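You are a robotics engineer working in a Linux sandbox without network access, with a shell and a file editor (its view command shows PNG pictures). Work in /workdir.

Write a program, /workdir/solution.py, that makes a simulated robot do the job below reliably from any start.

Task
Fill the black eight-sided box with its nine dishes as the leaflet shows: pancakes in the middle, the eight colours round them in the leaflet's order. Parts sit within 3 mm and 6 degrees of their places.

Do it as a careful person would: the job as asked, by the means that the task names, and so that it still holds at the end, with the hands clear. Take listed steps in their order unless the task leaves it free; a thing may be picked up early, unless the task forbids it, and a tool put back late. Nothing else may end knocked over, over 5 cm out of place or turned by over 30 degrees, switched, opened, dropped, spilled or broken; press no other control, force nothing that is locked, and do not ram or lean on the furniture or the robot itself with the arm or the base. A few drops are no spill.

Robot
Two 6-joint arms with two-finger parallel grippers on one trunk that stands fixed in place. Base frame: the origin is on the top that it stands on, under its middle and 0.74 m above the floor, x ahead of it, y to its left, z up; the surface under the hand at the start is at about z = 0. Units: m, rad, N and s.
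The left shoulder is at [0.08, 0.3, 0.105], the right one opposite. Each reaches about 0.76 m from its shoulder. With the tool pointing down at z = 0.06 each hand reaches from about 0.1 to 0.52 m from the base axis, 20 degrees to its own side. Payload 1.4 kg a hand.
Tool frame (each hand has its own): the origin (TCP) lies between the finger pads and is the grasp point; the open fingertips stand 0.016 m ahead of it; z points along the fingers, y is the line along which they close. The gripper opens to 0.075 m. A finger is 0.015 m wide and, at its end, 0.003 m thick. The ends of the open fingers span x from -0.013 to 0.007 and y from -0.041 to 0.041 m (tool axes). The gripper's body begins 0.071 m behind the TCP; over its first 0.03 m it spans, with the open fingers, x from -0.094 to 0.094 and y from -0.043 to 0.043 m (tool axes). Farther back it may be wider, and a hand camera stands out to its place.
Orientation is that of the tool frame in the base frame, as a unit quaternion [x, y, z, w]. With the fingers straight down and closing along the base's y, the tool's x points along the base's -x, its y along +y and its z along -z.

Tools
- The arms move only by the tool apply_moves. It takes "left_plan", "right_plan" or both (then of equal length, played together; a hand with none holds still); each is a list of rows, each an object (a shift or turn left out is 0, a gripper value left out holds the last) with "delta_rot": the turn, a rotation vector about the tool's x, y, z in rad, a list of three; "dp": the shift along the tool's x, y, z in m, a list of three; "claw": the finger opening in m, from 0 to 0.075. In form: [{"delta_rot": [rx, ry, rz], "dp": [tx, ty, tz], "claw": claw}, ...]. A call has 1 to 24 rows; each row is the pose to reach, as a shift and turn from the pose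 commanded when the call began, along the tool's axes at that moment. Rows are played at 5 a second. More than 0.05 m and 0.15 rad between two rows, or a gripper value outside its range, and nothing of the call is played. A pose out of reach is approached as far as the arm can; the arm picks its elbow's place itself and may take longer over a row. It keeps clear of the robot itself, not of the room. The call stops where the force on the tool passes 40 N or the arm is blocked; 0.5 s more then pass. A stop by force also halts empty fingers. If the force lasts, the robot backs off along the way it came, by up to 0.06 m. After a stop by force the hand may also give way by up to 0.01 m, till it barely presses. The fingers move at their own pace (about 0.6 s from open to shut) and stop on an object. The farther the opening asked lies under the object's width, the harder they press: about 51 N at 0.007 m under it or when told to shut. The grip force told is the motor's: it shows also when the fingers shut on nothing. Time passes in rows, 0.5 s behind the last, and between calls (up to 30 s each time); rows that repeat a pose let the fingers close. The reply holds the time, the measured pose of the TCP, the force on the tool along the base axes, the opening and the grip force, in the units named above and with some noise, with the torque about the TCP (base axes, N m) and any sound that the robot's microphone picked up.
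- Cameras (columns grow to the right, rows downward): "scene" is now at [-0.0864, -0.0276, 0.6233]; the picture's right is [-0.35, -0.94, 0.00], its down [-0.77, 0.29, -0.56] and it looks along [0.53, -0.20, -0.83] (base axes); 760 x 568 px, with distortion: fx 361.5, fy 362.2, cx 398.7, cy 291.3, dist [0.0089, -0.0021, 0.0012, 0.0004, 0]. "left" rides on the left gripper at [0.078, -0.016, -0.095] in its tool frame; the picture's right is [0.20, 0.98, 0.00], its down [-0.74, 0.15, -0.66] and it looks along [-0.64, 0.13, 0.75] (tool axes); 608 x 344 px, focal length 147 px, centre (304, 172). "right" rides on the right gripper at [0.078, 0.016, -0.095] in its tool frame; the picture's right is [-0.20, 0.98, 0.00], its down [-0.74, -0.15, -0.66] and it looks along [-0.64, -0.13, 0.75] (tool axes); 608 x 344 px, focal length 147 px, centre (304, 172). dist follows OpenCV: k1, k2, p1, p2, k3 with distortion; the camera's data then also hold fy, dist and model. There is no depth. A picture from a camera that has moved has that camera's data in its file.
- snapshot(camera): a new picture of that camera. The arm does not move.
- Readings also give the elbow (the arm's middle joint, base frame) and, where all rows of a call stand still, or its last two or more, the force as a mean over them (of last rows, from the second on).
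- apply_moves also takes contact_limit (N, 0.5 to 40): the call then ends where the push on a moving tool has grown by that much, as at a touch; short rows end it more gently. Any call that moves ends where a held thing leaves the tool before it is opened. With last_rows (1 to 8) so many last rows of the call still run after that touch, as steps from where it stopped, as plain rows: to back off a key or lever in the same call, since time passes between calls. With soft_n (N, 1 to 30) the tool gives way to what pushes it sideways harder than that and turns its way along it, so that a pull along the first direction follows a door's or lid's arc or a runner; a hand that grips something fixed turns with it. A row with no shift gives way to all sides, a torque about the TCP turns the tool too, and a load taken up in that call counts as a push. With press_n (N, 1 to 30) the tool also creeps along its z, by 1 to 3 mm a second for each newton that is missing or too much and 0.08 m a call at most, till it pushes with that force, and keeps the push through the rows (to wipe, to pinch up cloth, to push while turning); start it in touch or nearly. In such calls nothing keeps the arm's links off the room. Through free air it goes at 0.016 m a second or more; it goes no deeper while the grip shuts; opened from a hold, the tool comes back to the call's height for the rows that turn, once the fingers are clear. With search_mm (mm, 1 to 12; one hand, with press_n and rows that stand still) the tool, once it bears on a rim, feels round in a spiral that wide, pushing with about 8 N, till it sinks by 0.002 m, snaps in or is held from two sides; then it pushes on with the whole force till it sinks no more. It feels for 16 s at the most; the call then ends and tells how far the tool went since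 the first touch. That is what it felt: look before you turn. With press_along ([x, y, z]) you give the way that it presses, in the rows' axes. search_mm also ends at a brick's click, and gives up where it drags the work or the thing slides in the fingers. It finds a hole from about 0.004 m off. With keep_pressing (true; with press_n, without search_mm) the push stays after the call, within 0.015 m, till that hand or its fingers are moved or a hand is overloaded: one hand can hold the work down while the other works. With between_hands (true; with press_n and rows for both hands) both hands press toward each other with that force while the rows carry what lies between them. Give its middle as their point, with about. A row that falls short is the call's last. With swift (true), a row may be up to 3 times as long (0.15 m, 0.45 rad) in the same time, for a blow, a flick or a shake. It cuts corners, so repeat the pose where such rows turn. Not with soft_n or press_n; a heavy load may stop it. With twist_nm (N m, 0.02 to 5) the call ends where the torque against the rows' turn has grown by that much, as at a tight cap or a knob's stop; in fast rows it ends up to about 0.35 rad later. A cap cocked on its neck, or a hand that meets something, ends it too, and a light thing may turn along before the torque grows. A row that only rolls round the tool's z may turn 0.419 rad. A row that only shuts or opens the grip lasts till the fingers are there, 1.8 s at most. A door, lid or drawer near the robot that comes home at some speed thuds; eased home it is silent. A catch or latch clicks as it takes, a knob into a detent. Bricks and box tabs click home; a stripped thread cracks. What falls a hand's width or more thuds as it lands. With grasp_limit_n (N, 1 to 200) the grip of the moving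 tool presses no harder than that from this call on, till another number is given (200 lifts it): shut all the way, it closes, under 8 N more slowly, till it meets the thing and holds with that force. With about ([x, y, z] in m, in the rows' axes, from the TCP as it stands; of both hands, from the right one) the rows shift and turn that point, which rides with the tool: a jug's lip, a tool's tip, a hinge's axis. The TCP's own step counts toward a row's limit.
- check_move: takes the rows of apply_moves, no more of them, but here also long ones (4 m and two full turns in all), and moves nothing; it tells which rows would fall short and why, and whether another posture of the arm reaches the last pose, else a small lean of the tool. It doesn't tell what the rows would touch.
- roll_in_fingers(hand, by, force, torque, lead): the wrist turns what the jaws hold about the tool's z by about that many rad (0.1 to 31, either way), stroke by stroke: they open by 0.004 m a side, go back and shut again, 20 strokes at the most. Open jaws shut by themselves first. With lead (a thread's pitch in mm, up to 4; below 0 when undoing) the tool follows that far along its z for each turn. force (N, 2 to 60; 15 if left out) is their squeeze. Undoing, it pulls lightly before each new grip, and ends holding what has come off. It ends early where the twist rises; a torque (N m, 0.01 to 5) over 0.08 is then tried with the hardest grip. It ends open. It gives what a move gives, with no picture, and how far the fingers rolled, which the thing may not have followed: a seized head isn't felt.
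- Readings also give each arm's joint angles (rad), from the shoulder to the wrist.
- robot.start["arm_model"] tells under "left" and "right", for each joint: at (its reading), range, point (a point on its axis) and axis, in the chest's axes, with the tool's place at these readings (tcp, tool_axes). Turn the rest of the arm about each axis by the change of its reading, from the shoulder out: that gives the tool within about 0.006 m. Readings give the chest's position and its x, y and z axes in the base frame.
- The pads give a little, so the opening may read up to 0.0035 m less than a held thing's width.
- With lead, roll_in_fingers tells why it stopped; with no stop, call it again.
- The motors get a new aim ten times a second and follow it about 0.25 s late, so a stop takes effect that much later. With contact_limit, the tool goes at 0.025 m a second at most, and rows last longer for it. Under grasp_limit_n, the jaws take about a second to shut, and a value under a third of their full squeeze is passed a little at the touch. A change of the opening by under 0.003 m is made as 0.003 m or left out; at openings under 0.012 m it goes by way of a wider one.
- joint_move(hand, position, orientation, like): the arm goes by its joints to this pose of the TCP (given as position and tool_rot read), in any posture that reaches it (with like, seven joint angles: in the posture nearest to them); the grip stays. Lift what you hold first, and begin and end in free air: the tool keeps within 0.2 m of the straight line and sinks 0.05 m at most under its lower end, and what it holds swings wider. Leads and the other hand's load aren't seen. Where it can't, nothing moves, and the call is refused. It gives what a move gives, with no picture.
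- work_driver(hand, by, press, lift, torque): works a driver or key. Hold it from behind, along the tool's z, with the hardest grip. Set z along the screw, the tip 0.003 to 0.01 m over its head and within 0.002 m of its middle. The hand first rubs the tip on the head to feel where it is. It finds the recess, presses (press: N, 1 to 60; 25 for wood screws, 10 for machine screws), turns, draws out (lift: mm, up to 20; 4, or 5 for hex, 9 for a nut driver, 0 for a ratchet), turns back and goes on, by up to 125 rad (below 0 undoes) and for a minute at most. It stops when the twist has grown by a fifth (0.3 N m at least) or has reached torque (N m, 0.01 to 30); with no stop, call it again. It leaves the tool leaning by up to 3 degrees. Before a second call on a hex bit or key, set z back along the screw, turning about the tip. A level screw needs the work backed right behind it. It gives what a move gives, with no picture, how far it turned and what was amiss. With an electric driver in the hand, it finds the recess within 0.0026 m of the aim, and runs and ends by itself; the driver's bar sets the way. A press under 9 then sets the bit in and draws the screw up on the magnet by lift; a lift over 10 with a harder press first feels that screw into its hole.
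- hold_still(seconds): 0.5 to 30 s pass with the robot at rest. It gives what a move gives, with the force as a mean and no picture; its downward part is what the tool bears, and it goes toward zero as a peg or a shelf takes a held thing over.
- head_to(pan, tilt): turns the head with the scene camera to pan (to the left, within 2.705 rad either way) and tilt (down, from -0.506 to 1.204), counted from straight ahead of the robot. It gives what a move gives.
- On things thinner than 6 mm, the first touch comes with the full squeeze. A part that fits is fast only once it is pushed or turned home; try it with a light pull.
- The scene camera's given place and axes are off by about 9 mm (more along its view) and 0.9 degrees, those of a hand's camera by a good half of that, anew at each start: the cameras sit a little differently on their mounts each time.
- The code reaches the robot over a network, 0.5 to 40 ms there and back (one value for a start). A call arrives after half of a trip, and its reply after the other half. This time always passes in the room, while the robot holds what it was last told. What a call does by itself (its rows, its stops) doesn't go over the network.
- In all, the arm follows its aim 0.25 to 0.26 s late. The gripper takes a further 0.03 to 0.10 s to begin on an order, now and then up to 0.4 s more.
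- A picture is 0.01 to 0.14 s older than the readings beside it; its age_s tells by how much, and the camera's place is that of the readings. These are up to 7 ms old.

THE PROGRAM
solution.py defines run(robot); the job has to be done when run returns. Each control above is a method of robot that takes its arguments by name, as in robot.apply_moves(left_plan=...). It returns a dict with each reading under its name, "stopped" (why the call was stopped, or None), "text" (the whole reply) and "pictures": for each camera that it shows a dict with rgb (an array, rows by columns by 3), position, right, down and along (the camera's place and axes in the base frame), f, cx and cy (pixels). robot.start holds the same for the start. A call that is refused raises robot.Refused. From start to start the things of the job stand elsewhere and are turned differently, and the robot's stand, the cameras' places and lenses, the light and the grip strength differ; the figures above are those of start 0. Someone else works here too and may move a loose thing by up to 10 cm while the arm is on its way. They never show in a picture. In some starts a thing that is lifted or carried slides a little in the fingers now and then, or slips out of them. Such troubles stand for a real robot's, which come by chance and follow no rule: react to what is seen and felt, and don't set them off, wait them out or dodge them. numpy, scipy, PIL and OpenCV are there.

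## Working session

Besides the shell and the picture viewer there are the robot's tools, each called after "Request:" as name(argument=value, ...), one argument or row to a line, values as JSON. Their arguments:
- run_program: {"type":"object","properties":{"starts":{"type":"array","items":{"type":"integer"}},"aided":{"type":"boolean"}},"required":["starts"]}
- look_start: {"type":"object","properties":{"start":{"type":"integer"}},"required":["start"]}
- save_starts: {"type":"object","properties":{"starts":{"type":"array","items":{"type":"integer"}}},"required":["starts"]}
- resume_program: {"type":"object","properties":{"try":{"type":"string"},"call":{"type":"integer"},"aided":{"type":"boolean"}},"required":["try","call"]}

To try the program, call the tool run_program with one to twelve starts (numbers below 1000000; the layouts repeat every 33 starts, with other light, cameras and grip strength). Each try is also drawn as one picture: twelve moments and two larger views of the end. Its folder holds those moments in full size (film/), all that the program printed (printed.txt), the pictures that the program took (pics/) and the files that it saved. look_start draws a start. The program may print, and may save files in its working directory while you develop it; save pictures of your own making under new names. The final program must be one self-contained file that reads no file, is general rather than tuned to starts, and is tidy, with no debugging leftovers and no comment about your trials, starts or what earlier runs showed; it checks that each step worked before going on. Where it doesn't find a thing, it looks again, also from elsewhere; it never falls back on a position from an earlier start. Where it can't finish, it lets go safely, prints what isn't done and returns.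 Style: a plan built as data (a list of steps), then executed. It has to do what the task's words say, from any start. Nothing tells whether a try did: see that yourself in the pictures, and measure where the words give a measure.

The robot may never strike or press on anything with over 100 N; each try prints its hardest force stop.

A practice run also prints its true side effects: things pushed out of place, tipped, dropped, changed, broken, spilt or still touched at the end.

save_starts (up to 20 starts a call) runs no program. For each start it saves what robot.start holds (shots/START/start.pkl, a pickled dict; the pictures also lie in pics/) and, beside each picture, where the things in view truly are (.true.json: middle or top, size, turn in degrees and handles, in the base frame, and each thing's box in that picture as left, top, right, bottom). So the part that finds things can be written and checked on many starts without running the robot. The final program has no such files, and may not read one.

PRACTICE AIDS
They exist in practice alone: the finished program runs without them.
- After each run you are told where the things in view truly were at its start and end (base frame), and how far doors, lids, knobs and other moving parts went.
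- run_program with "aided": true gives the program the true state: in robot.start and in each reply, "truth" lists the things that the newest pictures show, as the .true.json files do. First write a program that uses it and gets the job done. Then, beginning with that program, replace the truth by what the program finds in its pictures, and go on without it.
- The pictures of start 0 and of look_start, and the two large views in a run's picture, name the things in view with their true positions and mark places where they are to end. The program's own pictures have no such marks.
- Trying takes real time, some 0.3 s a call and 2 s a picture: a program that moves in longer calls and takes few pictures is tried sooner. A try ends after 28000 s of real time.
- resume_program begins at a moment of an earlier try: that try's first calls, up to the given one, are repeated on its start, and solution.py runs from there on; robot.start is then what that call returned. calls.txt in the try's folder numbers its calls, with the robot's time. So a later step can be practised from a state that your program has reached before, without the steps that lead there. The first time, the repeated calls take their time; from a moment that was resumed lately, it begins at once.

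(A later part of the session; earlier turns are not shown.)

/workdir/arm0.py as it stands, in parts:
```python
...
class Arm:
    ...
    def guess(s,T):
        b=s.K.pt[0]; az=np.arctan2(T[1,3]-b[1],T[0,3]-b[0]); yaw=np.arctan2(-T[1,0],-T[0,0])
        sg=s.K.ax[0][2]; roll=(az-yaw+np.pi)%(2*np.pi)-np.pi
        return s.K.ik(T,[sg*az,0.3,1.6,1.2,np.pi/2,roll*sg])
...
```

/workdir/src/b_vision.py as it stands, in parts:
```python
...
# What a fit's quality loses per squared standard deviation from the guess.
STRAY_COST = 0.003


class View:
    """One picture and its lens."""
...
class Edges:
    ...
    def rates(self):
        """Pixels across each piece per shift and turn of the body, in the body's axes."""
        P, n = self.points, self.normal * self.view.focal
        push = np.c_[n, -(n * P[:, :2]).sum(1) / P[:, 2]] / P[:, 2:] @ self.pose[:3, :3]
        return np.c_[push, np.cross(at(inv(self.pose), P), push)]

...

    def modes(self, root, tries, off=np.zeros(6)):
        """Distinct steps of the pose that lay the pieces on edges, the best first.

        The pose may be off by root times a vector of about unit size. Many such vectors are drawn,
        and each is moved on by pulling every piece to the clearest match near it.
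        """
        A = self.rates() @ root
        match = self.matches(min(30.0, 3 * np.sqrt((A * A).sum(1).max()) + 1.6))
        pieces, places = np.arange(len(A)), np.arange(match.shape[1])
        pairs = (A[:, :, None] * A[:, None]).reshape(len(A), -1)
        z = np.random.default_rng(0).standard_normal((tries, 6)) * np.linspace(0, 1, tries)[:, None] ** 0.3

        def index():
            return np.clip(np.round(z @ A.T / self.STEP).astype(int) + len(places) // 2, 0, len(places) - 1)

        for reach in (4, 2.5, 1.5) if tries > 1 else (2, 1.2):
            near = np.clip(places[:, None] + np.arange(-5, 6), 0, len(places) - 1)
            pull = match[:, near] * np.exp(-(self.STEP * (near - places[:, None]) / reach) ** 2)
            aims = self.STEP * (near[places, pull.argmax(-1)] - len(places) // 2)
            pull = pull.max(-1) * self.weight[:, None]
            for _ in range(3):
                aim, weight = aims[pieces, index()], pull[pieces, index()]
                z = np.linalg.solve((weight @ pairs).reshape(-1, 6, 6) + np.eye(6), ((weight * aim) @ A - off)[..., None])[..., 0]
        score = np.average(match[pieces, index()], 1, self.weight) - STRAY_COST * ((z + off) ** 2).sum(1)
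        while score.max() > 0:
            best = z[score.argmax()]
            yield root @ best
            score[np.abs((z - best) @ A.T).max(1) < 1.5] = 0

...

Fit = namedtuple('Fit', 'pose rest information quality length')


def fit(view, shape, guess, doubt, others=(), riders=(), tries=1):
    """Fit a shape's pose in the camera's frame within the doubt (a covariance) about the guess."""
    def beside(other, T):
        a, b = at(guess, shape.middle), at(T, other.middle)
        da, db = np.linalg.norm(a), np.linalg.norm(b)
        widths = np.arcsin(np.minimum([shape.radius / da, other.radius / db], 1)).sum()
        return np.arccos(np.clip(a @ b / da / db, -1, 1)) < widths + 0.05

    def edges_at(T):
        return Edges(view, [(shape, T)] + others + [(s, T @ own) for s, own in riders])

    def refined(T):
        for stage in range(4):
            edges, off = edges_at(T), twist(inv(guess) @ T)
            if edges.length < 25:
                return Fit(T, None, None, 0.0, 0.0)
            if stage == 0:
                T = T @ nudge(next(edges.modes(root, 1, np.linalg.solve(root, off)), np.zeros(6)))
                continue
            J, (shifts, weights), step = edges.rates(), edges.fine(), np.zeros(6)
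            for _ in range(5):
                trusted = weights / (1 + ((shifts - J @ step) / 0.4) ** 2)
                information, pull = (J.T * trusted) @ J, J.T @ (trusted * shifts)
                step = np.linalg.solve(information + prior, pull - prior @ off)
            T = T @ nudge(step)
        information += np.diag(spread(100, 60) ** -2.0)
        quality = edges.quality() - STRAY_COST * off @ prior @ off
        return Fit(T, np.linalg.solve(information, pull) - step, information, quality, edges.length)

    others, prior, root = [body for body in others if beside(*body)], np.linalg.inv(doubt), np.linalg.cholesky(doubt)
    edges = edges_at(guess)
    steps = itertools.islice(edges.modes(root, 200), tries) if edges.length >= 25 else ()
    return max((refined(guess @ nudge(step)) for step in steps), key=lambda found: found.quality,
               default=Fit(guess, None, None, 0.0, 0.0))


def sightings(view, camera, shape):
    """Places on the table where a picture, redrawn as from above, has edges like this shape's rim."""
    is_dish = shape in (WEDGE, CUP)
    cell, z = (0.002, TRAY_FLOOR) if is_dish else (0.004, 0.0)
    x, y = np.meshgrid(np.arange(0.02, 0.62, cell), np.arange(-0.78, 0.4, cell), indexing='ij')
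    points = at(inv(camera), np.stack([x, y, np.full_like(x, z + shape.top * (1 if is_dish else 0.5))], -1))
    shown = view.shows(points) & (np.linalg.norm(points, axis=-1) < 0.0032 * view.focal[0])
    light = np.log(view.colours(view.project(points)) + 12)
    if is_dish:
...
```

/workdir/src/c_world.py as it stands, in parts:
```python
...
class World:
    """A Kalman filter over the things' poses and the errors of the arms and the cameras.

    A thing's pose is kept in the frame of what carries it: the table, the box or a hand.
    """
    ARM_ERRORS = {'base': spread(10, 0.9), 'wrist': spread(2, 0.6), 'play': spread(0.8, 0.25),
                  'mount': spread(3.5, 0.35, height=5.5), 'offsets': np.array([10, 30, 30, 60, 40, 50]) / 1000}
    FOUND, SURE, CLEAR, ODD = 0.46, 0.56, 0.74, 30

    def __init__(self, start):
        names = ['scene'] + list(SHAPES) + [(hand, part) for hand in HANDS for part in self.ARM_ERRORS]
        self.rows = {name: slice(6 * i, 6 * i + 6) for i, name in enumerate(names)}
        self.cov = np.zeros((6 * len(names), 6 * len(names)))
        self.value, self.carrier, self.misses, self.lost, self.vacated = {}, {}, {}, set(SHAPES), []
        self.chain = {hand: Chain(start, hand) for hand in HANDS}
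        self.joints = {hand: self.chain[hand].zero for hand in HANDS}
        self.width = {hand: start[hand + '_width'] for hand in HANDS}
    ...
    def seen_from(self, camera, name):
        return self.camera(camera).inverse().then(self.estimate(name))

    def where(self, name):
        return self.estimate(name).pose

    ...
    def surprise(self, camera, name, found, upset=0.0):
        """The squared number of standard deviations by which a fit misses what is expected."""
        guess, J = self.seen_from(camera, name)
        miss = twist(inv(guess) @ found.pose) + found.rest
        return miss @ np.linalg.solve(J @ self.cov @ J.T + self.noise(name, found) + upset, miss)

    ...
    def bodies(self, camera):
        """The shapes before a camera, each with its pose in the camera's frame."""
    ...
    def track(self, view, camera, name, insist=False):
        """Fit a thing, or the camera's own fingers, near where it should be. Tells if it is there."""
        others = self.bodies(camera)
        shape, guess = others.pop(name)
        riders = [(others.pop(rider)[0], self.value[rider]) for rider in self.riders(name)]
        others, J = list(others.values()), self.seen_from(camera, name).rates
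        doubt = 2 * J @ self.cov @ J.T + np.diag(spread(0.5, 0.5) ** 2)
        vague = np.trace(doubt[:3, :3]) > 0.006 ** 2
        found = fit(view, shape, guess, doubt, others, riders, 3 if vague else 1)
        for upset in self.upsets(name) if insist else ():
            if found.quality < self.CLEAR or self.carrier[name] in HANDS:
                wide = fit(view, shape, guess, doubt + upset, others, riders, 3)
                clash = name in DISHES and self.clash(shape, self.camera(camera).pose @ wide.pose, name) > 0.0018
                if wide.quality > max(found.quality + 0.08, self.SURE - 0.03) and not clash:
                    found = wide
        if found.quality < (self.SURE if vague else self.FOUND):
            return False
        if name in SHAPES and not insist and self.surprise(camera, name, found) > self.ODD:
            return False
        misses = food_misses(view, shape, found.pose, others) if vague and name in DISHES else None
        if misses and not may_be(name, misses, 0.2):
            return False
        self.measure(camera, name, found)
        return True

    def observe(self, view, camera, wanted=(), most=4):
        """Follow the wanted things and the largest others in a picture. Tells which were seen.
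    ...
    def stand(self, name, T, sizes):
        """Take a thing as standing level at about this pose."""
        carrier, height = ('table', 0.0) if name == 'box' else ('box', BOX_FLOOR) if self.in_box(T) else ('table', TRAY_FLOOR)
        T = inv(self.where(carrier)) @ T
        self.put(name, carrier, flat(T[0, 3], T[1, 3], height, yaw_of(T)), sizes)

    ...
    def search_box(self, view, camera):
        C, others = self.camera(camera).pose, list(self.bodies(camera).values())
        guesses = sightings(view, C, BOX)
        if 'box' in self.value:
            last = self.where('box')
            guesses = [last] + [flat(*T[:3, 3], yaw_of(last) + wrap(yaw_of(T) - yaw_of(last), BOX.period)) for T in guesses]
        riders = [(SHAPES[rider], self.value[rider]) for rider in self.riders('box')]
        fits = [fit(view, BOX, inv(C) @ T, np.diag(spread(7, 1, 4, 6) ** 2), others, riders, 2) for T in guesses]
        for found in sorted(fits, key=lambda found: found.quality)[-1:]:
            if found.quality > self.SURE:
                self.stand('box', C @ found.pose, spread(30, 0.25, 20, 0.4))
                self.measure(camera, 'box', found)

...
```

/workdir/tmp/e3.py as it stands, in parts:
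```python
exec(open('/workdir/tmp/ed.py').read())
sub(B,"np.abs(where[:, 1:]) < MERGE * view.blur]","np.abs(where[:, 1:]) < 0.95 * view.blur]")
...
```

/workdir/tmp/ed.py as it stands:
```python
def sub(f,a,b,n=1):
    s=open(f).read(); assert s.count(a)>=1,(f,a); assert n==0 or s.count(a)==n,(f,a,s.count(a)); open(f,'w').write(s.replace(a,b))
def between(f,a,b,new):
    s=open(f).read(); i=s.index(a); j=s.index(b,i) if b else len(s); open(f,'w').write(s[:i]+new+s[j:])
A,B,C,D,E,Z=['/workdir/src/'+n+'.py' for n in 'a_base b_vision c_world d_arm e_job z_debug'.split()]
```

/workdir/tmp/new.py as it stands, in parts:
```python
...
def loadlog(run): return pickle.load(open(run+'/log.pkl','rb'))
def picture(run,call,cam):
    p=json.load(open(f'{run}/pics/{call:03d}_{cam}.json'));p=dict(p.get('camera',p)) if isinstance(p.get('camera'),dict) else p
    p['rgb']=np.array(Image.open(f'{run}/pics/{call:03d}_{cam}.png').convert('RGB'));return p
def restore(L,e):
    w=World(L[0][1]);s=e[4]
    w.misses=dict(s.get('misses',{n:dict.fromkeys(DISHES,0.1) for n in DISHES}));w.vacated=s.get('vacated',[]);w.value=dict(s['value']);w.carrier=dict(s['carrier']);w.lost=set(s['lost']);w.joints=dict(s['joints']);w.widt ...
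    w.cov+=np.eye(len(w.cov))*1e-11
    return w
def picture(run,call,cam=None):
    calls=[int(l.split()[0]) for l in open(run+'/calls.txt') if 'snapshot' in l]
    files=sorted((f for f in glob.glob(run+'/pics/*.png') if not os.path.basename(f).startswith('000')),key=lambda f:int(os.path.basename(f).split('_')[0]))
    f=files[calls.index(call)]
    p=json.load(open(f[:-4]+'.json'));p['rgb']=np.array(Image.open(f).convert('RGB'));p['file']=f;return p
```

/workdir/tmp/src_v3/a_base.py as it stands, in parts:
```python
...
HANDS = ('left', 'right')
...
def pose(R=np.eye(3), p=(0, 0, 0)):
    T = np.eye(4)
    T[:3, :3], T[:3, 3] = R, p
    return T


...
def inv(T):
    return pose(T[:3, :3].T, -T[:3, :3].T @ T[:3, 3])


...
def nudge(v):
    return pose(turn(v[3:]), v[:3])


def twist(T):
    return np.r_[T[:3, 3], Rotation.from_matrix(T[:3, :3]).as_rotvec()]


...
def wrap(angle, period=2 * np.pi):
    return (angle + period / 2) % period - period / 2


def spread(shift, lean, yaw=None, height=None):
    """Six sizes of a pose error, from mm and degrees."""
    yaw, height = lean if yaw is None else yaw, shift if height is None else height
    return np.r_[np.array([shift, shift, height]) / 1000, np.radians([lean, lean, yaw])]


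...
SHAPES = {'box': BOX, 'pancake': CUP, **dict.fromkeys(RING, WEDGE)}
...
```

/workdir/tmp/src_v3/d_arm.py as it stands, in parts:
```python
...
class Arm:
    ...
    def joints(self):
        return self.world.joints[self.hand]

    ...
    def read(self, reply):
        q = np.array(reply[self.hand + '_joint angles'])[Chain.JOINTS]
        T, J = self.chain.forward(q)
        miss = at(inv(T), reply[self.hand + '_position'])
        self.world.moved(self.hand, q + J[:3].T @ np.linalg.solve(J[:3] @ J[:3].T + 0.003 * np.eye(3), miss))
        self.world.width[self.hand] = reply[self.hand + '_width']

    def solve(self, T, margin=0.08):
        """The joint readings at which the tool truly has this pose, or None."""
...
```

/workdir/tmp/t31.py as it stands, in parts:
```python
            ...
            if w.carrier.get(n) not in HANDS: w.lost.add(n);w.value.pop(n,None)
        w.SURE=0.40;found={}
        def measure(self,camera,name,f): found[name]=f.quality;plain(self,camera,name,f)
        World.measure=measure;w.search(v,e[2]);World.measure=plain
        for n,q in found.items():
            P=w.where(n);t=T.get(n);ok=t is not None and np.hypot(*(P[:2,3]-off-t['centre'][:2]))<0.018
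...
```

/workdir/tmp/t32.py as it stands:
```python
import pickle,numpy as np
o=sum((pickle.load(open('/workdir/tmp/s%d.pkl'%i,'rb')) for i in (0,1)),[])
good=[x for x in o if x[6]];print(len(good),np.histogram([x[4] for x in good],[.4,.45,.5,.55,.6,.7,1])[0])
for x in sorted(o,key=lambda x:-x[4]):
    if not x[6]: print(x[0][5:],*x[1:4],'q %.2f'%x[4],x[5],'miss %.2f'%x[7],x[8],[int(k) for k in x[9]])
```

View /workdir/tmp/a.png

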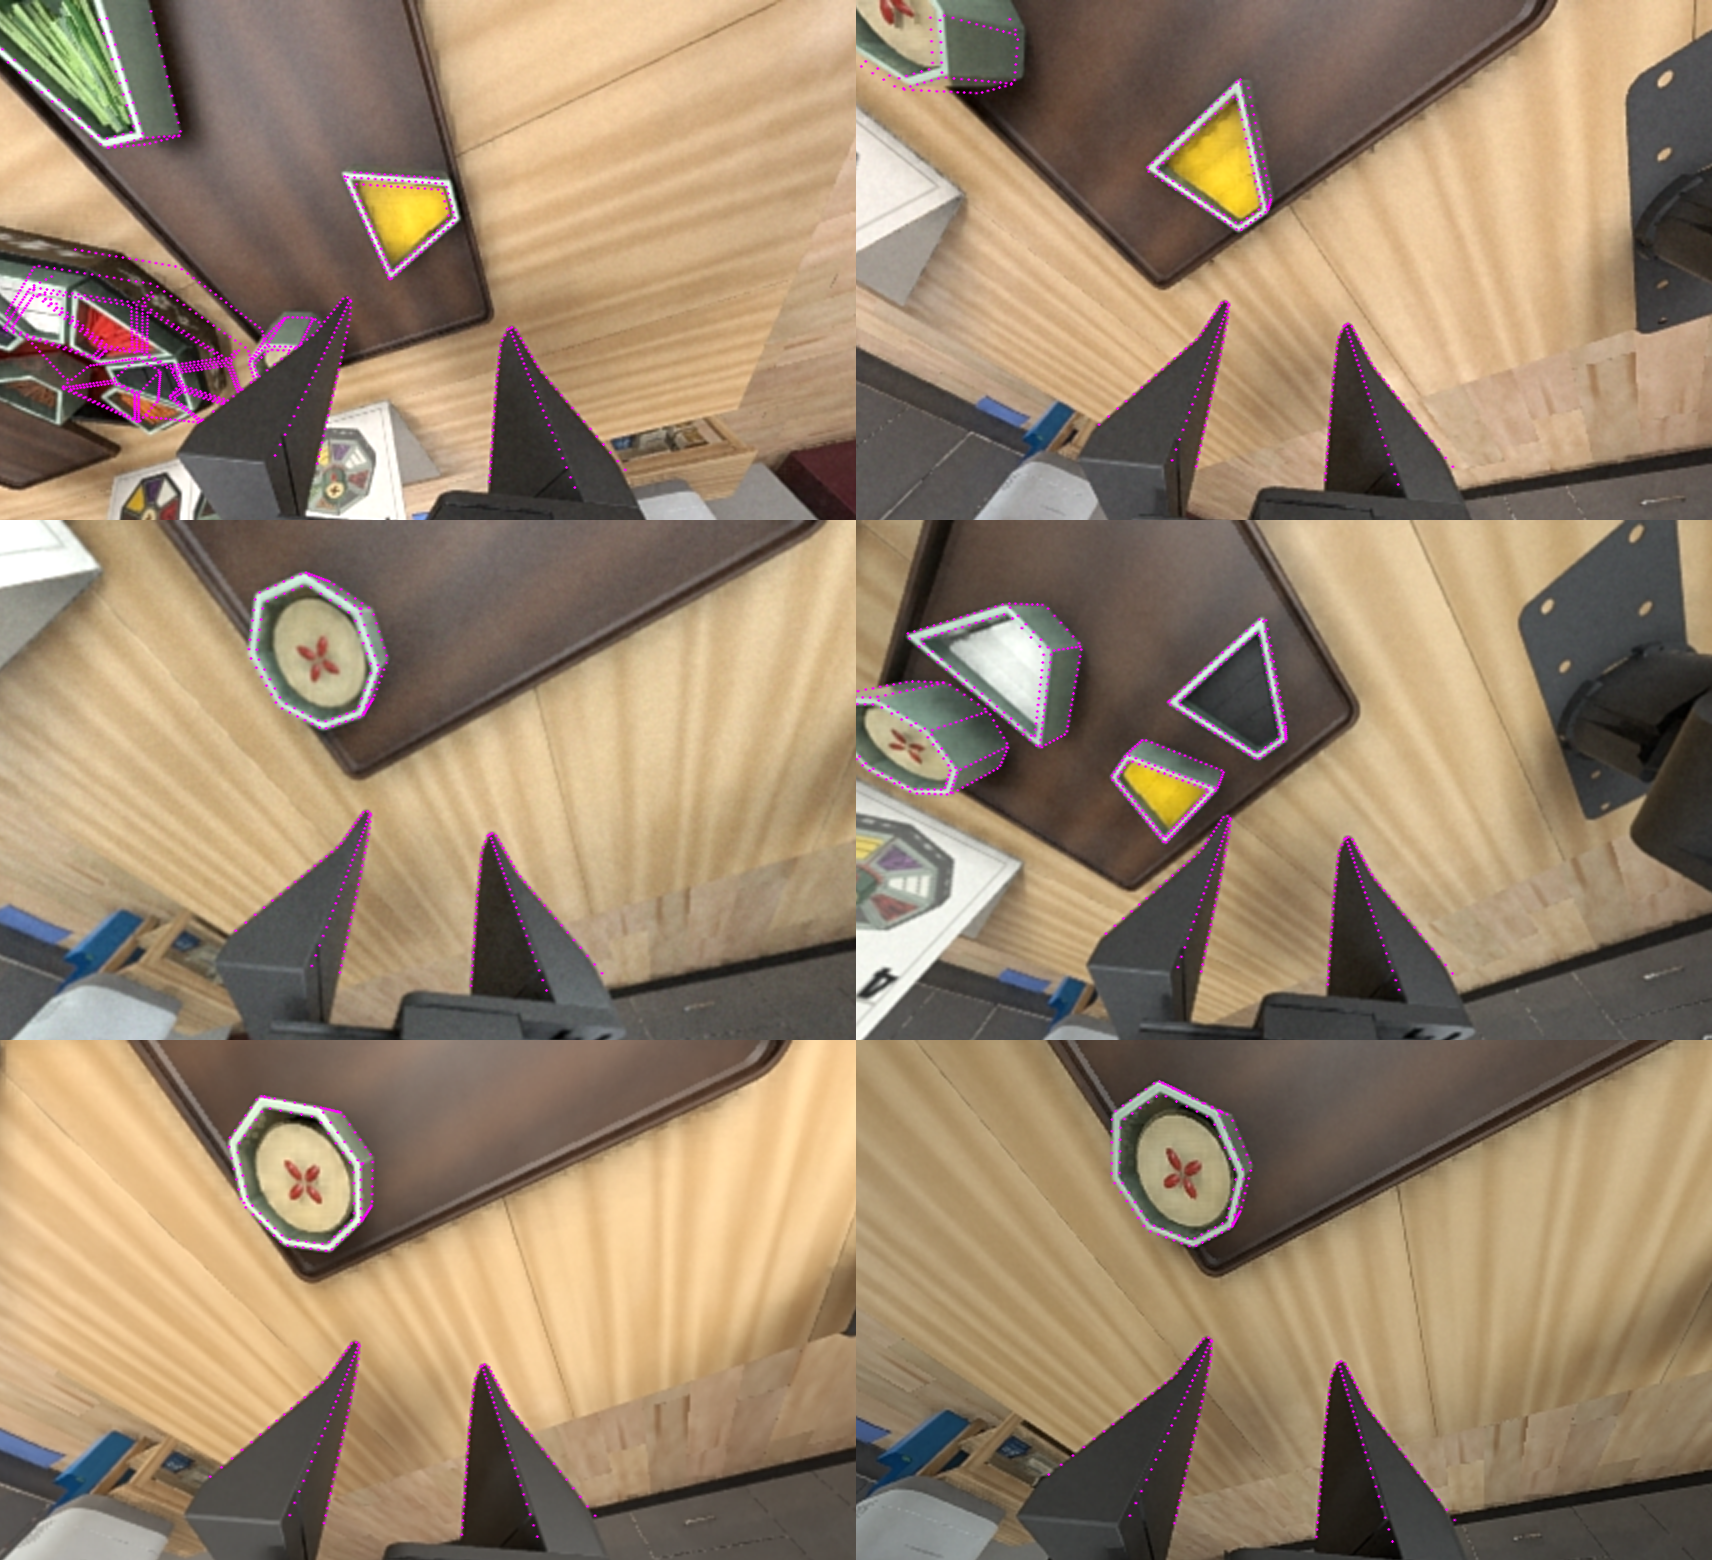

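```bash
cd /workdir && export OMP_NUM_THREADS=1 && cat > tmp/t43.py <<'EOF'
exec(open('/workdir/tmp/new.py').read())
run='runs/010_start50';L=loadlog(run);e=next(e for e in L if e[0]=='state' and e[1]==225);w=restore(L,e);v=View(picture(run,225));cam='left'
w.observe(v,cam,(),0)
for n in ('egg yolk','cucumber','box'):
    B=w.bodies(cam);shape,T=B.pop(n);J=w.seen_from(cam,n).rates;doubt=2*J@w.cov@J.T+np.diag(spread(.5,.5)**2)
    riders=[(B.pop(r)[0],w.value[r]) for r in w.riders(n)]
    print(n,'sd',np.sqrt(np.diag(doubt))*[1e3,1e3,1e3,57,57,57])
    for tries in (1,2,3,5,8,16):
        f=fit(v,shape,T,doubt,list(B.values()),riders,tries);print('  ',tries,'%.2f'%f.quality,twist(inv(T)@f.pose)*[1e3,1e3,1e3,57,57,57])
print([ (x[1],x[3],round(x[4],2),round(x[5])) for x in L if x[0]=='measure' and (x[3]=='egg yolk' and x[1]<240)])
for x in L:
    if x[0]=='seen' and x[1] in (3,12,150,222,225,228,233,235,240) and 'egg yolk' in x[3]: print(x[1],{n:x[3][n][:3,3]*1e3 for n in ('egg yolk','cucumber','box')})
EOF
python3 tmp/t43.py
```

```text
egg yolk sd [29.15 33.24 22.04  5.44  4.64  4.49]
   1 0.51 [21.47 -1.21 -0.14  5.74 -5.47 -4.41]
   2 0.51 [21.47 -1.21 -0.14  5.74 -5.47 -4.41]
   3 0.51 [21.47 -1.21 -0.14  5.74 -5.47 -4.41]
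   5 0.51 [21.47 -1.21 -0.14  5.74 -5.47 -4.41]
   8 0.51 [21.47 -1.21 -0.14  5.74 -5.47 -4.41]
   16 0.51 [21.47 -1.21 -0.14  5.74 -5.47 -4.41]
cucumber sd [35.61 28.29 23.16  4.27  5.73  4.49]
   1 0.29 [ 4.71  2.45 24.93  2.01  2.07 -5.39]
   2 0.37 [-4.06 19.98  9.19  4.33  2.86 -4.27]
   3 0.37 [-4.06 19.98  9.19  4.33  2.86 -4.27]
   5 0.42 [ 4.08 15.1   9.43  4.76  3.44 -3.44]
   8 0.47 [ 8.01 -0.98 16.11  0.66  4.33 -2.04]
   16 0.61 [13.59 18.74 -3.29  1.59  1.97 -4.94]
box sd [36.63 32.35 34.87  5.1   5.    4.5 ]
   1 0.48 [-25.71  15.76  -1.23   3.29  -5.25  -6.55]
   2 0.49 [-19.67  11.45  -3.59   1.65  -2.76  -2.31]
   3 0.49 [-19.67  11.45  -3.59   1.65  -2.76  -2.31]
   5 0.51 [-26.95  14.33   9.38  -0.74  -2.28  -2.92]
   8 0.51 [-26.95  14.33   9.38  -0.74  -2.28  -2.92]
   16 0.51 [-26.95  14.33   9.38  -0.74  -2.28  -2.92]
[(1, 'egg yolk', np.float64(0.79), 4), (4, 'egg yolk', np.float64(0.77), 1), (11, 'egg yolk', np.float64(0.74), 1), (12, 'egg yolk', np.float64(0.75), 1), (13, 'egg yolk', np.float64(0.79), 2), (29, 'egg yolk', np.float64(0.83), 4), (31, 'egg yolk', np.float64(0.8), 2), (41, 'egg yolk', np.float64(0.81), 1), (140, 'egg yolk', np.float64(0.76), 1), (142, 'egg yolk', np.float64(0.75), 1), (144, 'egg yolk', np.float64(0.67), 2), (169, 'egg yolk', np.float64(0.75), 1), (171, 'egg yolk', np.float64(0.65), 1), (173, 'egg yolk', np.float64(0.68), 2), (176, 'egg yolk', np.float64(0.67), 2), (178, 'egg yolk', np.float64(0.81), 2), (180, 'egg yolk', np.float64(0.81), 4), (183, 'egg yolk', np.float64(0.8), 3), (190, 'egg yolk', np.float64(0.78), 3), (193, 'egg yolk', np.float64(0.8), 0), (196, 'egg yolk', np.float64(0.9), 7), (198, 'egg yolk', np.float64(0.91), 4), (200, 'egg yolk', np.float64(0.89), 2), (203, 'egg yolk', np.float64(0.9), 5), (225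, 'egg yolk', np.float64(0.54), 24), (228, 'egg yolk', np.float64(0.76), 27), (231, 'egg yolk', np.float64(0.64), 14), (233, 'egg yolk', np.float64(0.79), 28), (235, 'egg yolk', np.float64(0.84), 17), (237, 'egg yolk', np.float64(0.8), 13)]
12 {'egg yolk': array([287.84, 115.64,   4.8 ]), 'cucumber': array([173.33,   2.1 ,   4.95]), 'box': array([ 288.71, -189.19,    0.41])}
222 {'egg yolk': array([286.39, 115.89,   4.72]), 'cucumber': array([171.57,   1.94,   5.18]), 'box': array([ 287.34, -188.84,    0.49])}
225 {'egg yolk': array([286.19, 115.93,   4.72]), 'cucumber': array([169.21,   0.56,   5.17]), 'box': array([ 285.97, -185.48,    0.49])}
228 {'egg yolk': array([286.18, 115.89,   4.72]), 'cucumber': array([169.42,   0.35,   5.17]), 'box': array([ 286.59, -185.03,    0.49])}
233 {'egg yolk': array([286.27, 115.87,   4.71]), 'cucumber': array([170.61,   2.51,   5.22]), 'box': array([ 286.66, -183.68,    0.47])}
235 {'egg yolk': array([286.19, 115.93,   4.72]), 'cucumber': array([170.59,   2.33,   5.22]), 'box': array([ 286.59, -185.14,    0.46])}
240 {'egg yolk': array([286.3 , 115.88,   4.75]), 'cucumber': array([170.83,   1.8 ,   5.23]), 'box': array([ 286.89, -187.26,    0.43])}
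```

```bash
cd /workdir && export OMP_NUM_THREADS=1 && cat > tmp/e4.py <<'EOF'
exec(open('/workdir/tmp/ed.py').read())
sub(B,"def modes(self, root, tries, off=np.zeros(6)):","def modes(self, root, off, draws, scale=1.0):")
between(B,"        The pose may be off by root","        A = self.rates()",'''        The pose may differ from its guess by root times a vector of about unit size, and now does by off.
        Steps are drawn at that scale, and each is moved on by pulling every piece to the clearest match near it.
        """
''')
sub(B,"3 * np.sqrt((A * A).sum(1).max()) + 1.6","3 * scale * np.sqrt((A * A).sum(1).max()) + 1.6")
sub(B,"z = np.random.default_rng(0).standard_normal((tries, 6)) * np.linspace(0, 1, tries)[:, None] ** 0.3","z = scale * np.random.default_rng(0).standard_normal((draws, 6)) * np.linspace(0, 1, draws)[:, None] ** 0.3")
sub(B,"(4, 2.5, 1.5) if tries > 1 else","(4, 2.5, 1.5) if draws > 1 else")
sub(B,"edges.modes(root, 1, np.linalg.solve(root, off))","edges.modes(root, np.linalg.solve(root, off), 1)")
between(B,"    others, prior, root = [body","def sightings",'''    def best_near(T, scale):
        edges, off = edges_at(T), np.linalg.solve(root, twist(inv(guess) @ T))
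        steps = itertools.islice(edges.modes(root, off, 200, scale), tries) if edges.length >= 25 else ()
        return best_of([refined(T @ nudge(step)) for step in steps] + [Fit(T, None, None, 0.0, 0.0)])

    others, prior, root = [body for body in others if beside(*body)], np.linalg.inv(doubt), np.linalg.cholesky(doubt)
    found = best_near(guess, 1.0)
    for scale in rounds:
        if found.quality < 0.72:
            found = best_of([found, best_near(found.pose, scale)])
    return found


def best_of(fits):
    return max(fits, key=lambda found: found.quality)


''')
sub(B,"others=(), riders=(), tries=1):","others=(), riders=(), tries=1, rounds=()):")
EOF
python3 tmp/e4.py; cat > tmp/t44.py <<'EOF'
# success of vague fits
exec(open('/workdir/tmp/new.py').read())
V={'t3':(3,()),'t3 .5':(3,(.5,)),'t3 .5.25':(3,(.5,.25)),'t3 .7.4.2':(3,(.7,.4,.2)),'t2 1.5.25':(2,(1,.5,.25))}
res={k:[] for k in V};tm={k:0 for k in V};rng=np.random.default_rng(1)
for run in sorted(glob.glob('runs/010_*')+glob.glob('runs/009_*'))[int(sys.argv[1])::2]:
    L=loadlog(run)
    for cam in HANDS:
        e=next((e for e in L if e[0]=='state' and e[2]==cam),None)
        if e is None: continue
        w=restore(L,e);v=View(picture(run,e[1]));w.observe(v,cam,(),0);n=e[3][-1]
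        B=w.bodies(cam);shape,T=B.pop(n);J=w.seen_from(cam,n).rates;doubt=2*J@w.cov@J.T+np.diag(spread(.5,.5)**2);root=np.linalg.cholesky(doubt/2)
        best=best_of([fit(v,shape,T@nudge(root@rng.standard_normal(6)*(k>0)),doubt,[],[],4,(.5,.25)) for k in range(6)])
        true=fit(v,shape,best.pose,doubt/10,[],[],2)
        for k in range(10):
            G=true.pose@nudge(root@rng.standard_normal(6))
            for key,(tries,rounds) in V.items():
                t0=time.time();f=fit(v,shape,G,doubt,[],[],tries,rounds);tm[key]+=time.time()-t0
                d=twist(inv(true.pose)@f.pose);res[key].append((n=='box',np.abs(d/spread(2.5,2.5)).max()<1,f.quality,true.quality))
pickle.dump((res,tm),open('tmp/v%s.pkl'%sys.argv[1],'wb'))
EOF
cat > tmp/t45.py <<'EOF'
import pickle,numpy as np
np.set_printoptions(precision=2,suppress=True,linewidth=200)
P=[pickle.load(open('/workdir/tmp/v%d.pkl'%i,'rb')) for i in (0,1)]
for k in P[0][0]:
    R=np.array(P[0][0][k]+P[1][0][k])
    for b in (1,0):
        r=R[R[:,0]==b];ok=r[:,1]>0
        print(k,'box' if b else 'dish',len(r),'ok %.2f'%ok.mean(),'q ok',np.percentile(r[ok,2],[0,10,50]),'q bad',np.sort(r[~ok,2])[::-1][:10],'%.0fs'%P[0][1][k])
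EOF
(python3 tmp/t44.py 0 & python3 tmp/t44.py 1; wait); python3 tmp/t45.py
```

```text
t3 box 180 ok 0.37 q ok [0.51 0.69 0.74] q bad [0.66 0.66 0.66 0.64 0.62 0.61 0.6  0.6  0.59 0.58] 41s
t3 dish 110 ok 0.53 q ok [0.74 0.76 0.83] q bad [0.89 0.89 0.88 0.84 0.76 0.75 0.73 0.73 0.69 0.67] 41s
t3 .5 box 180 ok 0.66 q ok [0.68 0.72 0.74] q bad [0.66 0.66 0.66 0.66 0.66 0.65 0.64 0.64 0.63 0.62] 67s
t3 .5 dish 110 ok 0.73 q ok [0.74 0.76 0.83] q bad [0.89 0.89 0.88 0.88 0.88 0.84 0.76 0.76 0.75 0.73] 67s
t3 .5.25 box 180 ok 0.72 q ok [0.68 0.72 0.74] q bad [0.67 0.66 0.66 0.66 0.66 0.65 0.64 0.64 0.63 0.62] 85s
t3 .5.25 dish 110 ok 0.74 q ok [0.74 0.76 0.83] q bad [0.89 0.89 0.88 0.88 0.88 0.84 0.76 0.76 0.75 0.73] 85s
t3 .7.4.2 box 180 ok 0.75 q ok [0.68 0.71 0.74] q bad [0.67 0.66 0.66 0.66 0.66 0.65 0.64 0.64 0.64 0.63] 103s
t3 .7.4.2 dish 110 ok 0.75 q ok [0.74 0.76 0.83] q bad [0.89 0.89 0.88 0.88 0.88 0.88 0.84 0.76 0.75 0.73] 103s
t2 1.5.25 box 180 ok 0.73 q ok [0.68 0.71 0.74] q bad [0.67 0.66 0.66 0.66 0.66 0.66 0.65 0.65 0.64 0.64] 78s
t2 1.5.25 dish 110 ok 0.74 q ok [0.74 0.76 0.82] q bad [0.89 0.89 0.88 0.88 0.88 0.88 0.87 0.87 0.84 0.84] 78s
```

```bash
cd /workdir && export OMP_NUM_THREADS=1 && cat > tmp/e5.py <<'EOF'
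exec(open('/workdir/tmp/ed.py').read())
between(B,"    found = best_near(guess, 1.0)","def best_of",'''    found, random = best_near(guess, 1.0), np.random.default_rng(0)
    for _ in range(rounds):
        if found.quality < CLEAR:
            found = best_of([found, best_near(found.pose, 0.4)])
        if found.quality < CLEAR:
            other = best_near(guess @ nudge(0.65 * root @ random.standard_normal(6)), 0.5)
            found = best_of([found, other, best_near(other.pose, 0.4)])
    return found


''')
sub(B,"rounds=()):","rounds=0):")
sub(B,"STRAY_COST = 0.003\n","STRAY_COST = 0.003\n# The qualities at which a fit bears out an expectation, stands on its own, and leaves no doubt.\nFOUND, SURE, CLEAR = 0.46, 0.56, 0.7\n")
sub(C,"    FOUND, SURE, CLEAR, ODD = 0.46, 0.56, 0.74, 30\n","    ODD = 30\n")
for k in ('FOUND','SURE','CLEAR'): sub(C,'self.'+k,k,0)
sub('/workdir/tmp/t44.py',"4,(.5,.25))","3,2)")
between('/workdir/tmp/t44.py',"V={","res=","V={'t2 r2':(2,2),'t2 r5':(2,5),'t2 r10':(2,10)}\n")
sub('/workdir/tmp/t44.py',"d=twist(inv(true.pose)@f.pose);","d=twist(inv(true.pose)@f.pose);d[5]=wrap(d[5],shape.period);")
EOF
python3 tmp/e5.py; (python3 tmp/t44.py 0 & python3 tmp/t44.py 1; wait); python3 tmp/t45.py
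```

```text
t2 r2 box 180 ok 0.86 q ok [0.68 0.72 0.74] q bad [0.64 0.64 0.64 0.64 0.63 0.62 0.6  0.6  0.59 0.59] 81s
t2 r2 dish 110 ok 0.76 q ok [0.73 0.75 0.82] q bad [0.89 0.89 0.88 0.88 0.88 0.88 0.87 0.86 0.84 0.84] 81s
t2 r5 box 180 ok 0.91 q ok [0.68 0.71 0.74] q bad [0.66 0.65 0.64 0.64 0.64 0.62 0.6  0.6  0.59 0.59] 128s
t2 r5 dish 110 ok 0.84 q ok [0.73 0.76 0.82] q bad [0.89 0.89 0.88 0.88 0.88 0.88 0.87 0.86 0.84 0.84] 128s
t2 r10 box 180 ok 0.97 q ok [0.68 0.71 0.74] q bad [0.62 0.6  0.51 0.5  0.47] 185s
t2 r10 dish 110 ok 0.85 q ok [0.73 0.75 0.82] q bad [0.89 0.89 0.88 0.88 0.88 0.88 0.87 0.86 0.84 0.84] 185s
```

```bash
cd /workdir && export OMP_NUM_THREADS=1 && sed -i "s/^V=.*/V={'t2 r10':(2,10)}/; s/;res\[key\].append((n=='box',np.abs(d\/spread(2.5,2.5)).max()<1,f.quality,true.quality))/;ok=np.abs(d\/spread(2.5,2.5)).max()<1;res[key].append((n=='box',ok,f.quality,true.quality));ok or print(run,n,'%.2f %.2f'%(f.quality,true.quality),d*[1e3,1e3,1e3,57,57,57])/" tmp/t44.py && (python3 tmp/t44.py 0 & python3 tmp/t44.py 1; wait)
```

```text
runs/009_start5 box 0.50 0.75 [-55.78  27.66  54.04   0.02  -1.48   6.91]
runs/009_start9 egg yolk 0.71 0.94 [-0.22  5.16 10.26  0.39 -0.18  0.02]
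runs/009_start9 egg yolk 0.84 0.94 [ 1.19 -2.54 -0.87 -4.22 -2.06  0.04]
runs/009_start9 egg yolk 0.73 0.94 [ 1.48 -3.92 -9.64  1.96 -2.09  0.13]
runs/010_start51 pancake 0.39 0.84 [ 2.12 -0.87 47.97 -0.24 -2.38  1.07]
runs/010_start53 box 0.62 0.76 [  3.35   1.56 -19.92  -0.16   0.17  -0.  ]
runs/010_start58 pancake 0.33 0.75 [14.38 44.28 21.02  3.84 -2.21  0.39]
runs/009_start10 egg yolk 0.88 0.89 [ 1.19 -3.5  -1.91 -5.54 -1.98  0.06]
runs/009_start10 egg yolk 0.88 0.89 [-2.04 -4.9  -2.46 -8.02  3.9  -0.45]
runs/009_start10 egg yolk 0.89 0.89 [-2.36 -5.04 -2.43 -8.31  4.51 -0.52]
runs/009_start10 egg yolk 0.88 0.89 [ 1.19 -3.47 -1.68 -5.54 -2.01  0.04]
runs/009_start10 egg yolk 0.89 0.89 [-2.26 -5.01 -2.45 -8.25  4.31 -0.5 ]
runs/009_start10 egg yolk 0.84 0.89 [-1.53 -3.09 -2.01 -4.75  2.88 -0.31]
runs/009_start10 egg yolk 0.87 0.89 [ 1.18 -3.43 -1.51 -5.52 -2.01  0.02]
runs/009_start10 egg yolk 0.76 0.89 [ 1.45 -3.78 -9.29  1.51 -2.04  0.12]
runs/009_start10 egg yolk 0.88 0.89 [-2.13 -4.92 -2.46 -8.07  4.06 -0.46]
runs/009_start10 egg yolk 0.86 0.89 [-1.3  -2.41 -1.63 -3.7   2.43 -0.27]
runs/009_start4 box 0.51 0.74 [-51.2   -1.37  49.44  -4.7    3.74  -3.41]
runs/009_start7 pancake 0.42 0.82 [  7.69 -49.53  12.43  -7.72  -5.39   0.81]
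runs/009_start7 box 0.47 0.77 [-144.17   23.95  -17.72    4.76   24.49    2.86]
runs/010_start50 egg yolk 0.80 0.83 [-0.    1.88 -1.14  2.88  0.52  0.32]
runs/010_start52 box 0.60 0.73 [  4.9    0.17 -39.22  -0.59   0.22  -0.05]
```

```bash
cd /workdir && export OMP_NUM_THREADS=1 && cat > tmp/e6.py <<'EOF'
exec(open('/workdir/tmp/ed.py').read())
sub(B,'''    """Fit a shape's pose in the camera's frame within the doubt (a covariance) about the guess."""''','''    """Fit a shape's pose in the camera's frame within the doubt (a covariance) about the guess.

    So many of the likeliest steps from the guess are tried. Further rounds begin from other poses.
    """''')
sub(C,'''        vague = np.trace(doubt[:3, :3]) > 0.006 ** 2
        found = fit(view, shape, guess, doubt, others, riders, 3 if vague else 1)
''','''        vague = min(int(np.sqrt(np.trace(doubt[:3, :3])) / 0.006), 10)
        found = fit(view, shape, guess, doubt, others, riders, tries=2 if vague else 1, rounds=vague)
''')
sub(C,"wide = fit(view, shape, guess, doubt + upset, others, riders, 3)","wide = fit(view, shape, guess, doubt + upset, others, riders, tries=3)")
sub(C,'''        self.measure(camera, name, found)
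        return True
''','''        self.measure(camera, name, slackened(found) if vague and name in SHAPES else found)
        return True
''')
sub(B,"def best_of(fits):",'''def slackened(found):
    """A fit that counts for less, because poses near it may look as good."""
    return found._replace(information=np.linalg.inv(np.linalg.inv(found.information) + np.diag(spread(1.5, 2) ** 2)))


def best_of(fits):''')
sub(C,"for found in sorted(fits, key=lambda found: found.quality)[-1:]:\n            if found.quality > SURE:\n                self.stand('box', C @ found.pose, spread(30, 0.25, 20, 0.4))\n                self.measure(camera, 'box', found)",
"found = best_of(fits + [NO_FIT])\n        if found.quality > SURE:\n            self.stand('box', C @ found.pose, spread(30, 0.25, 20, 0.4))\n            self.measure(camera, 'box', found)")
sub(C,"others, riders, 2) for T in guesses]","others, riders, tries=2) for T in guesses]")
sub(B,"Fit = namedtuple('Fit', 'pose rest information quality length')\n","Fit = namedtuple('Fit', 'pose rest information quality length')\n")
sub(B,"def best_of(fits):\n    return max(fits, key=lambda found: found.quality)","def best_of(fits, T=None):\n    return max(fits, key=lambda found: found.quality, default=Fit(T, None, None, 0.0, 0.0))")
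sub(C,"best_of(fits + [NO_FIT])","best_of(fits)")
sub(B,"best_of([refined(T @ nudge(step)) for step in steps] + [Fit(T, None, None, 0.0, 0.0)])","best_of([refined(T @ nudge(step)) for step in steps], T)")
EOF
python3 tmp/e6.py; cat > tmp/t46.py <<'EOF'
# replays the calibrations with disturbed priors; compares the resulting tool pose between trials
exec(open('/workdir/tmp/new.py').read())
pm=World.measure;ev=[]
def measure(w,camera,name,found):
    chi=w.surprise(camera,name,found)
    if chi>30: ev.append('%s q%.2f chi%.0f'%(name,found.quality,chi))
    pm(w,camera,name,found)
World.measure=measure
rng=np.random.default_rng(3)
for run in sorted(glob.glob('runs/010_*')+glob.glob('runs/009_*'))[int(sys.argv[1])::2]:
    L=loadlog(run)
    for cam in HANDS:
        S=[e for e in L if e[0]=='state' and e[2]==cam][:4]
        if not S: continue
        V=[View(picture(run,e[1])) for e in S];out=[];line=''
        for k in range(5):
            w=restore(L,S[0]);ev.clear();t0=time.time();lost=set(w.lost)
            true=None
            if k:
                for part in ('base','offsets'):
                    d=w.ARM_ERRORS[part]*rng.standard_normal(6)*0.9;v=ref.value[cam,part];w.value[cam,part]=v+d if v.ndim==1 else v@nudge(d)
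            for j,(e,v) in enumerate(zip(S,V)):
                w.joints[cam]=e[4]['joints'][cam] if j==0 else w.joints[cam];w.width=dict(e[4]['width'])
                if j: w.track(v,cam,cam)
                w.observe(v,cam,e[3],6)
            if not k: ref=w
            n=S[0][3][-1];out.append(inv(w.where(n))@w.where(cam));d=twist(inv(out[0])@out[-1])
            line+=' | %.1f %.1f %.0fs %s %s'%(np.linalg.norm(d[:3])*1e3,np.linalg.norm(d[3:])*57,time.time()-t0,ev or '',w.lost-lost or '')
        print(run[5:],cam,line)
EOF
(python3 tmp/t46.py 0 > tmp/o0.txt & python3 tmp/t46.py 1 > tmp/o1.txt; wait); cat tmp/o0.txt tmp/o1.txt | cut -c1-260
```

```text
009_start10 left  | 0.0 0.0 2s   | 0.1 0.0 4s   | 0.2 0.0 2s   | 0.2 0.1 4s   | 0.2 0.1 3s  
009_start10 right  | 0.0 0.0 3s   | 0.0 0.0 9s   | 0.1 0.0 4s   | 0.0 0.0 5s   | 0.0 0.0 6s  
009_start12 right  | 0.0 0.0 2s   | 0.0 0.0 2s   | 0.0 0.0 3s   | 0.0 0.0 3s   | 0.0 0.0 4s  
009_start15 left  | 0.0 0.0 2s   | 0.1 0.0 2s   | 0.3 0.1 3s   | 0.2 0.1 2s   | 0.2 0.1 2s  
009_start15 right  | 0.0 0.0 1s   | 0.0 0.0 2s   | 0.0 0.0 2s   | 0.0 0.0 2s   | 0.0 0.0 2s  
009_start4 right  | 0.0 0.0 2s   | 0.0 0.0 2s   | 0.0 0.0 2s   | 0.0 0.0 2s   | 0.0 0.0 2s  
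009_start7 left  | 0.0 0.0 2s   | 0.1 0.0 3s   | 0.0 0.0 2s   | 0.1 0.0 2s   | 0.1 0.0 2s  
009_start7 right  | 0.0 0.0 2s   | 0.1 0.0 2s   | 0.1 0.0 6s   | 0.0 0.0 1s   | 0.0 0.0 1s  
010_start50 left  | 0.0 0.0 2s   | 0.1 0.0 1s   | 0.1 0.0 4s   | 0.1 0.0 2s   | 0.1 0.0 2s  
010_start50 right  | 0.0 0.0 2s   | 0.0 0.0 3s   | 0.0 0.0 3s   | 0.0 0.0 2s   | 0.0 0.0 2s  
010_start52 right  | 0.0 0.0 2s   | 0.0 0.0 2s   | 0.0 0.0 2s   | 0.0 0.0 10s   | 0.0 0.0 2s  
010_start55 left  | 0.0 0.0 3s   | 0.0 0.0 2s   | 0.1 0.0 2s   | 0.1 0.0 2s   | 0.0 0.0 2s  
010_start55 right  | 0.0 0.0 2s   | 0.0 0.0 3s   | 0.0 0.0 3s   | 0.0 0.0 2s   | 0.0 0.0 2s  
010_start57 right  | 0.0 0.0 2s   | 0.0 0.0 3s   | 0.0 0.0 2s   | 0.0 0.0 3s   | 0.0 0.0 3s  
009_start11 right  | 0.0 0.0 1s   | 38.1 0.3 14s  {'cucumber'} | 0.0 0.0 2s   | 0.0 0.0 2s   | 0.0 0.0 1s  
009_start14 right  | 0.0 0.0 1s   | 0.0 0.0 2s   | 0.0 0.0 1s   | 0.0 0.0 2s   | 0.0 0.0 1s  
009_start16 left  | 0.0 0.0 2s   | 0.1 0.0 2s   | 0.1 0.0 4s   | 0.1 0.1 4s   | 0.0 0.0 2s  
009_start16 right  | 0.0 0.0 2s   | 0.1 0.0 2s   | 0.1 0.0 6s   | 0.1 0.0 2s   | 0.1 0.0 2s  
009_start5 left  | 0.0 0.0 3s   | 0.0 0.0 3s   | 0.0 0.0 2s   | 0.1 0.0 2s   | 0.1 0.0 3s  
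009_start5 right  | 0.0 0.0 2s   | 0.0 0.0 2s   | 0.0 0.0 2s   | 0.0 0.0 2s   | 0.0 0.0 2s  
009_start9 left  | 0.0 0.0 2s   | 0.1 0.0 3s   | 0.1 0.1 3s   | 0.2 0.1 3s   | 0.6 0.2 3s  
009_start9 right  | 0.0 0.0 2s   | 0.0 0.0 2s   | 0.0 0.0 2s   | 0.1 0.0 3s   | 0.0 0.0 2s  
010_start51 left  | 0.0 0.0 2s   | 0.1 0.0 2s   | 0.0 0.0 2s   | 0.0 0.0 2s   | 0.0 0.0 2s  
010_start51 right  | 0.0 0.0 2s   | 0.0 0.0 2s   | 0.0 0.0 2s   | 0.0 0.0 2s   | 0.0 0.0 3s  
010_start53 right  | 0.0 0.0 2s   | 0.0 0.0 2s   | 0.0 0.0 2s   | 0.0 0.0 3s   | 0.0 0.0 2s  
010_start56 left  | 0.0 0.0 3s   | 0.0 0.0 2s   | 0.1 0.0 2s   | 0.2 0.0 3s   | 0.0 0.0 2s  
010_start56 right  | 0.0 0.0 2s   | 0.0 0.0 9s   | 0.0 0.0 2s   | 0.0 0.0 2s   | 0.0 0.0 9s  
010_start58 left  | 0.0 0.0 3s   | 0.1 0.0 3s   | 0.0 0.0 3s   | 0.0 0.0 2s   | 0.0 0.0 5s  
010_start58 right  | 0.0 0.0 2s   | 0.0 0.0 3s   | 0.0 0.0 4s   | 0.0 0.0 2s   | 0.0 0.0 5s  
```

```bash
cd /workdir && export OMP_NUM_THREADS=1 && cat > tmp/t47.py <<'EOF'
exec(open('/workdir/tmp/new.py').read())
pm=World.measure;ev=[]
def measure(w,camera,name,found):
    ev.append('%s q%.2f chi%.0f'%(name,found.quality,w.surprise(camera,name,found)));pm(w,camera,name,found)
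World.measure=measure
rng=np.random.default_rng(3);run='runs/009_start11';L=loadlog(run);cam='right'
S=[e for e in L if e[0]=='state' and e[2]==cam][:4];V=[View(picture(run,e[1])) for e in S]
for k in range(2):
    w=restore(L,S[0])
    if k:
        for part in ('base','offsets'):
            d=w.ARM_ERRORS[part]*rng.standard_normal(6)*0.9;v=ref.value[cam,part];w.value[cam,part]=v+d if v.ndim==1 else v@nudge(d);print(d*1e3)
    for j,(e,v) in enumerate(zip(S,V)):
        w.width=dict(e[4]['width']);ev.clear()
        if j: w.track(v,cam,cam)
        print(w.observe(v,cam,e[3],6),ev)
    ref=w
q=[[x[4] for x in loadlog(r) if x[0]=='measure' and x[2]=='right' and x[3]=='box'][:4] for r in sorted(glob.glob('runs/010_*')+glob.glob('runs/009_*'))]
print(np.array(q).T)
EOF
python3 tmp/t47.py
```

```text
{'cucumber', 'egg yolk', 'black mushroom', 'box', 'carrot', 'radish'} ['box q0.73 chi1', 'cucumber q0.87 chi1', 'radish q0.83 chi0', 'carrot q0.89 chi1', 'black mushroom q0.84 chi1', 'egg yolk q0.82 chi1']
{'cucumber', 'egg yolk', 'black mushroom', 'box', 'radish'} ['right q0.75 chi2', 'box q0.74 chi1', 'radish q0.76 chi1', 'black mushroom q0.62 chi2', 'egg yolk q0.70 chi2', 'cucumber q0.77 chi1']
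{'box', 'carrot'} ['right q0.76 chi6', 'box q0.74 chi1', 'carrot q0.82 chi1']
{'cucumber', 'egg yolk', 'black mushroom', 'box', 'carrot', 'radish'} ['right q0.81 chi2', 'box q0.72 chi1', 'cucumber q0.87 chi3', 'radish q0.82 chi0', 'carrot q0.89 chi1', 'black mushroom q0.85 chi1', 'egg yolk q0.81 chi0']
[ 18.37 -23.     3.76  -8.03  -6.4   -3.05]
[-18.18  -6.26 -23.36 179.44   8.13 -15.87]
{'box'} ['box q0.59 chi8']
{'box'} ['right q0.75 chi2', 'box q0.62 chi3']
{'box'} ['right q0.76 chi4', 'box q0.59 chi1']
{'box'} ['right q0.81 chi2', 'box q0.58 chi3']
[[0.7  0.73 0.75 0.76 0.76 0.73 0.74 0.74 0.76 0.71 0.74 0.76 0.73 0.77 0.75 0.76 0.72 0.74]
 [0.69 0.74 0.74 0.73 0.7  0.72 0.71 0.75 0.74 0.76 0.72 0.74 0.74 0.73 0.73 0.75 0.74 0.72]
 [0.69 0.74 0.76 0.75 0.76 0.72 0.73 0.75 0.74 0.75 0.77 0.77 0.71 0.74 0.74 0.79 0.73 0.75]
 [0.71 0.72 0.77 0.77 0.76 0.73 0.77 0.75 0.74 0.77 0.77 0.75 0.75 0.76 0.75 0.76 0.73 0.75]]
```

```bash
cd /workdir && export OMP_NUM_THREADS=1 && cat > tmp/e7.py <<'EOF'
exec(open('/workdir/tmp/ed.py').read())
sub(C,"if found.quality < (SURE if vague else FOUND):","if found.quality < np.interp(vague, [0, 1, 5], [FOUND, SURE, SURE + 0.08]):")
sub('/workdir/tmp/t31.py',"w.SURE=0.40;found={}","SURE=0.45;found={}")
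sub('/workdir/tmp/t31.py',"World.measure=plain\n","World.measure=plain;SURE=0.56\n")
EOF
python3 tmp/e7.py; (python3 tmp/t31.py 0 runs/009_start4 runs/009_start9 runs/009_start12 & python3 tmp/t31.py 1 runs/009_start7 runs/009_start14 runs/009_start16; wait); python3 tmp/t32.py | head -20
```

```text
411 [  0   6  14  25  74 292]
009_start7 225 right carrot q 0.77 False miss 0.22 table [314, 101]
009_start12 195 right red cabbage q 0.68 True miss 0.04 box [197, -192]
009_start12 211 right red cabbage q 0.67 True miss 0.03 box [196, -191]
009_start12 228 right egg yolk q 0.67 True miss 0.09 table [256, 89]
009_start16 52 right red pepper q 0.65 True miss 0.01 box [256, -170]
009_start16 80 right red cabbage q 0.61 True miss 0.02 box [186, -230]
009_start14 238 right egg yolk q 0.61 True miss 0.04 table [318, 81]
009_start4 94 right red cabbage q 0.61 True miss 0.02 box [177, -205]
009_start9 555 right radish q 0.60 True miss 0.01 box [239, -122]
009_start9 501 right radish q 0.59 True miss 0.03 box [239, -124]
009_start9 501 right red pepper q 0.58 True miss 0.11 box [292, -104]
009_start14 53 right carrot q 0.58 True miss 0.21 table [318, -510]
009_start16 28 right radish q 0.58 True miss 0.08 table [358, 85]
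009_start4 319 right radish q 0.57 True miss 0.07 box [194, -162]
009_start12 270 right egg yolk q 0.57 True miss 0.17 table [249, 87]
009_start12 171 right radish q 0.55 False miss 0.23 table [206, -520]
009_start9 537 right cucumber q 0.55 True miss 0.03 box [334, -216]
009_start12 310 right egg yolk q 0.55 True miss 0.18 table [249, 87]
009_start7 13 right egg yolk q 0.54 True miss 0.08 table [309, 108]
```

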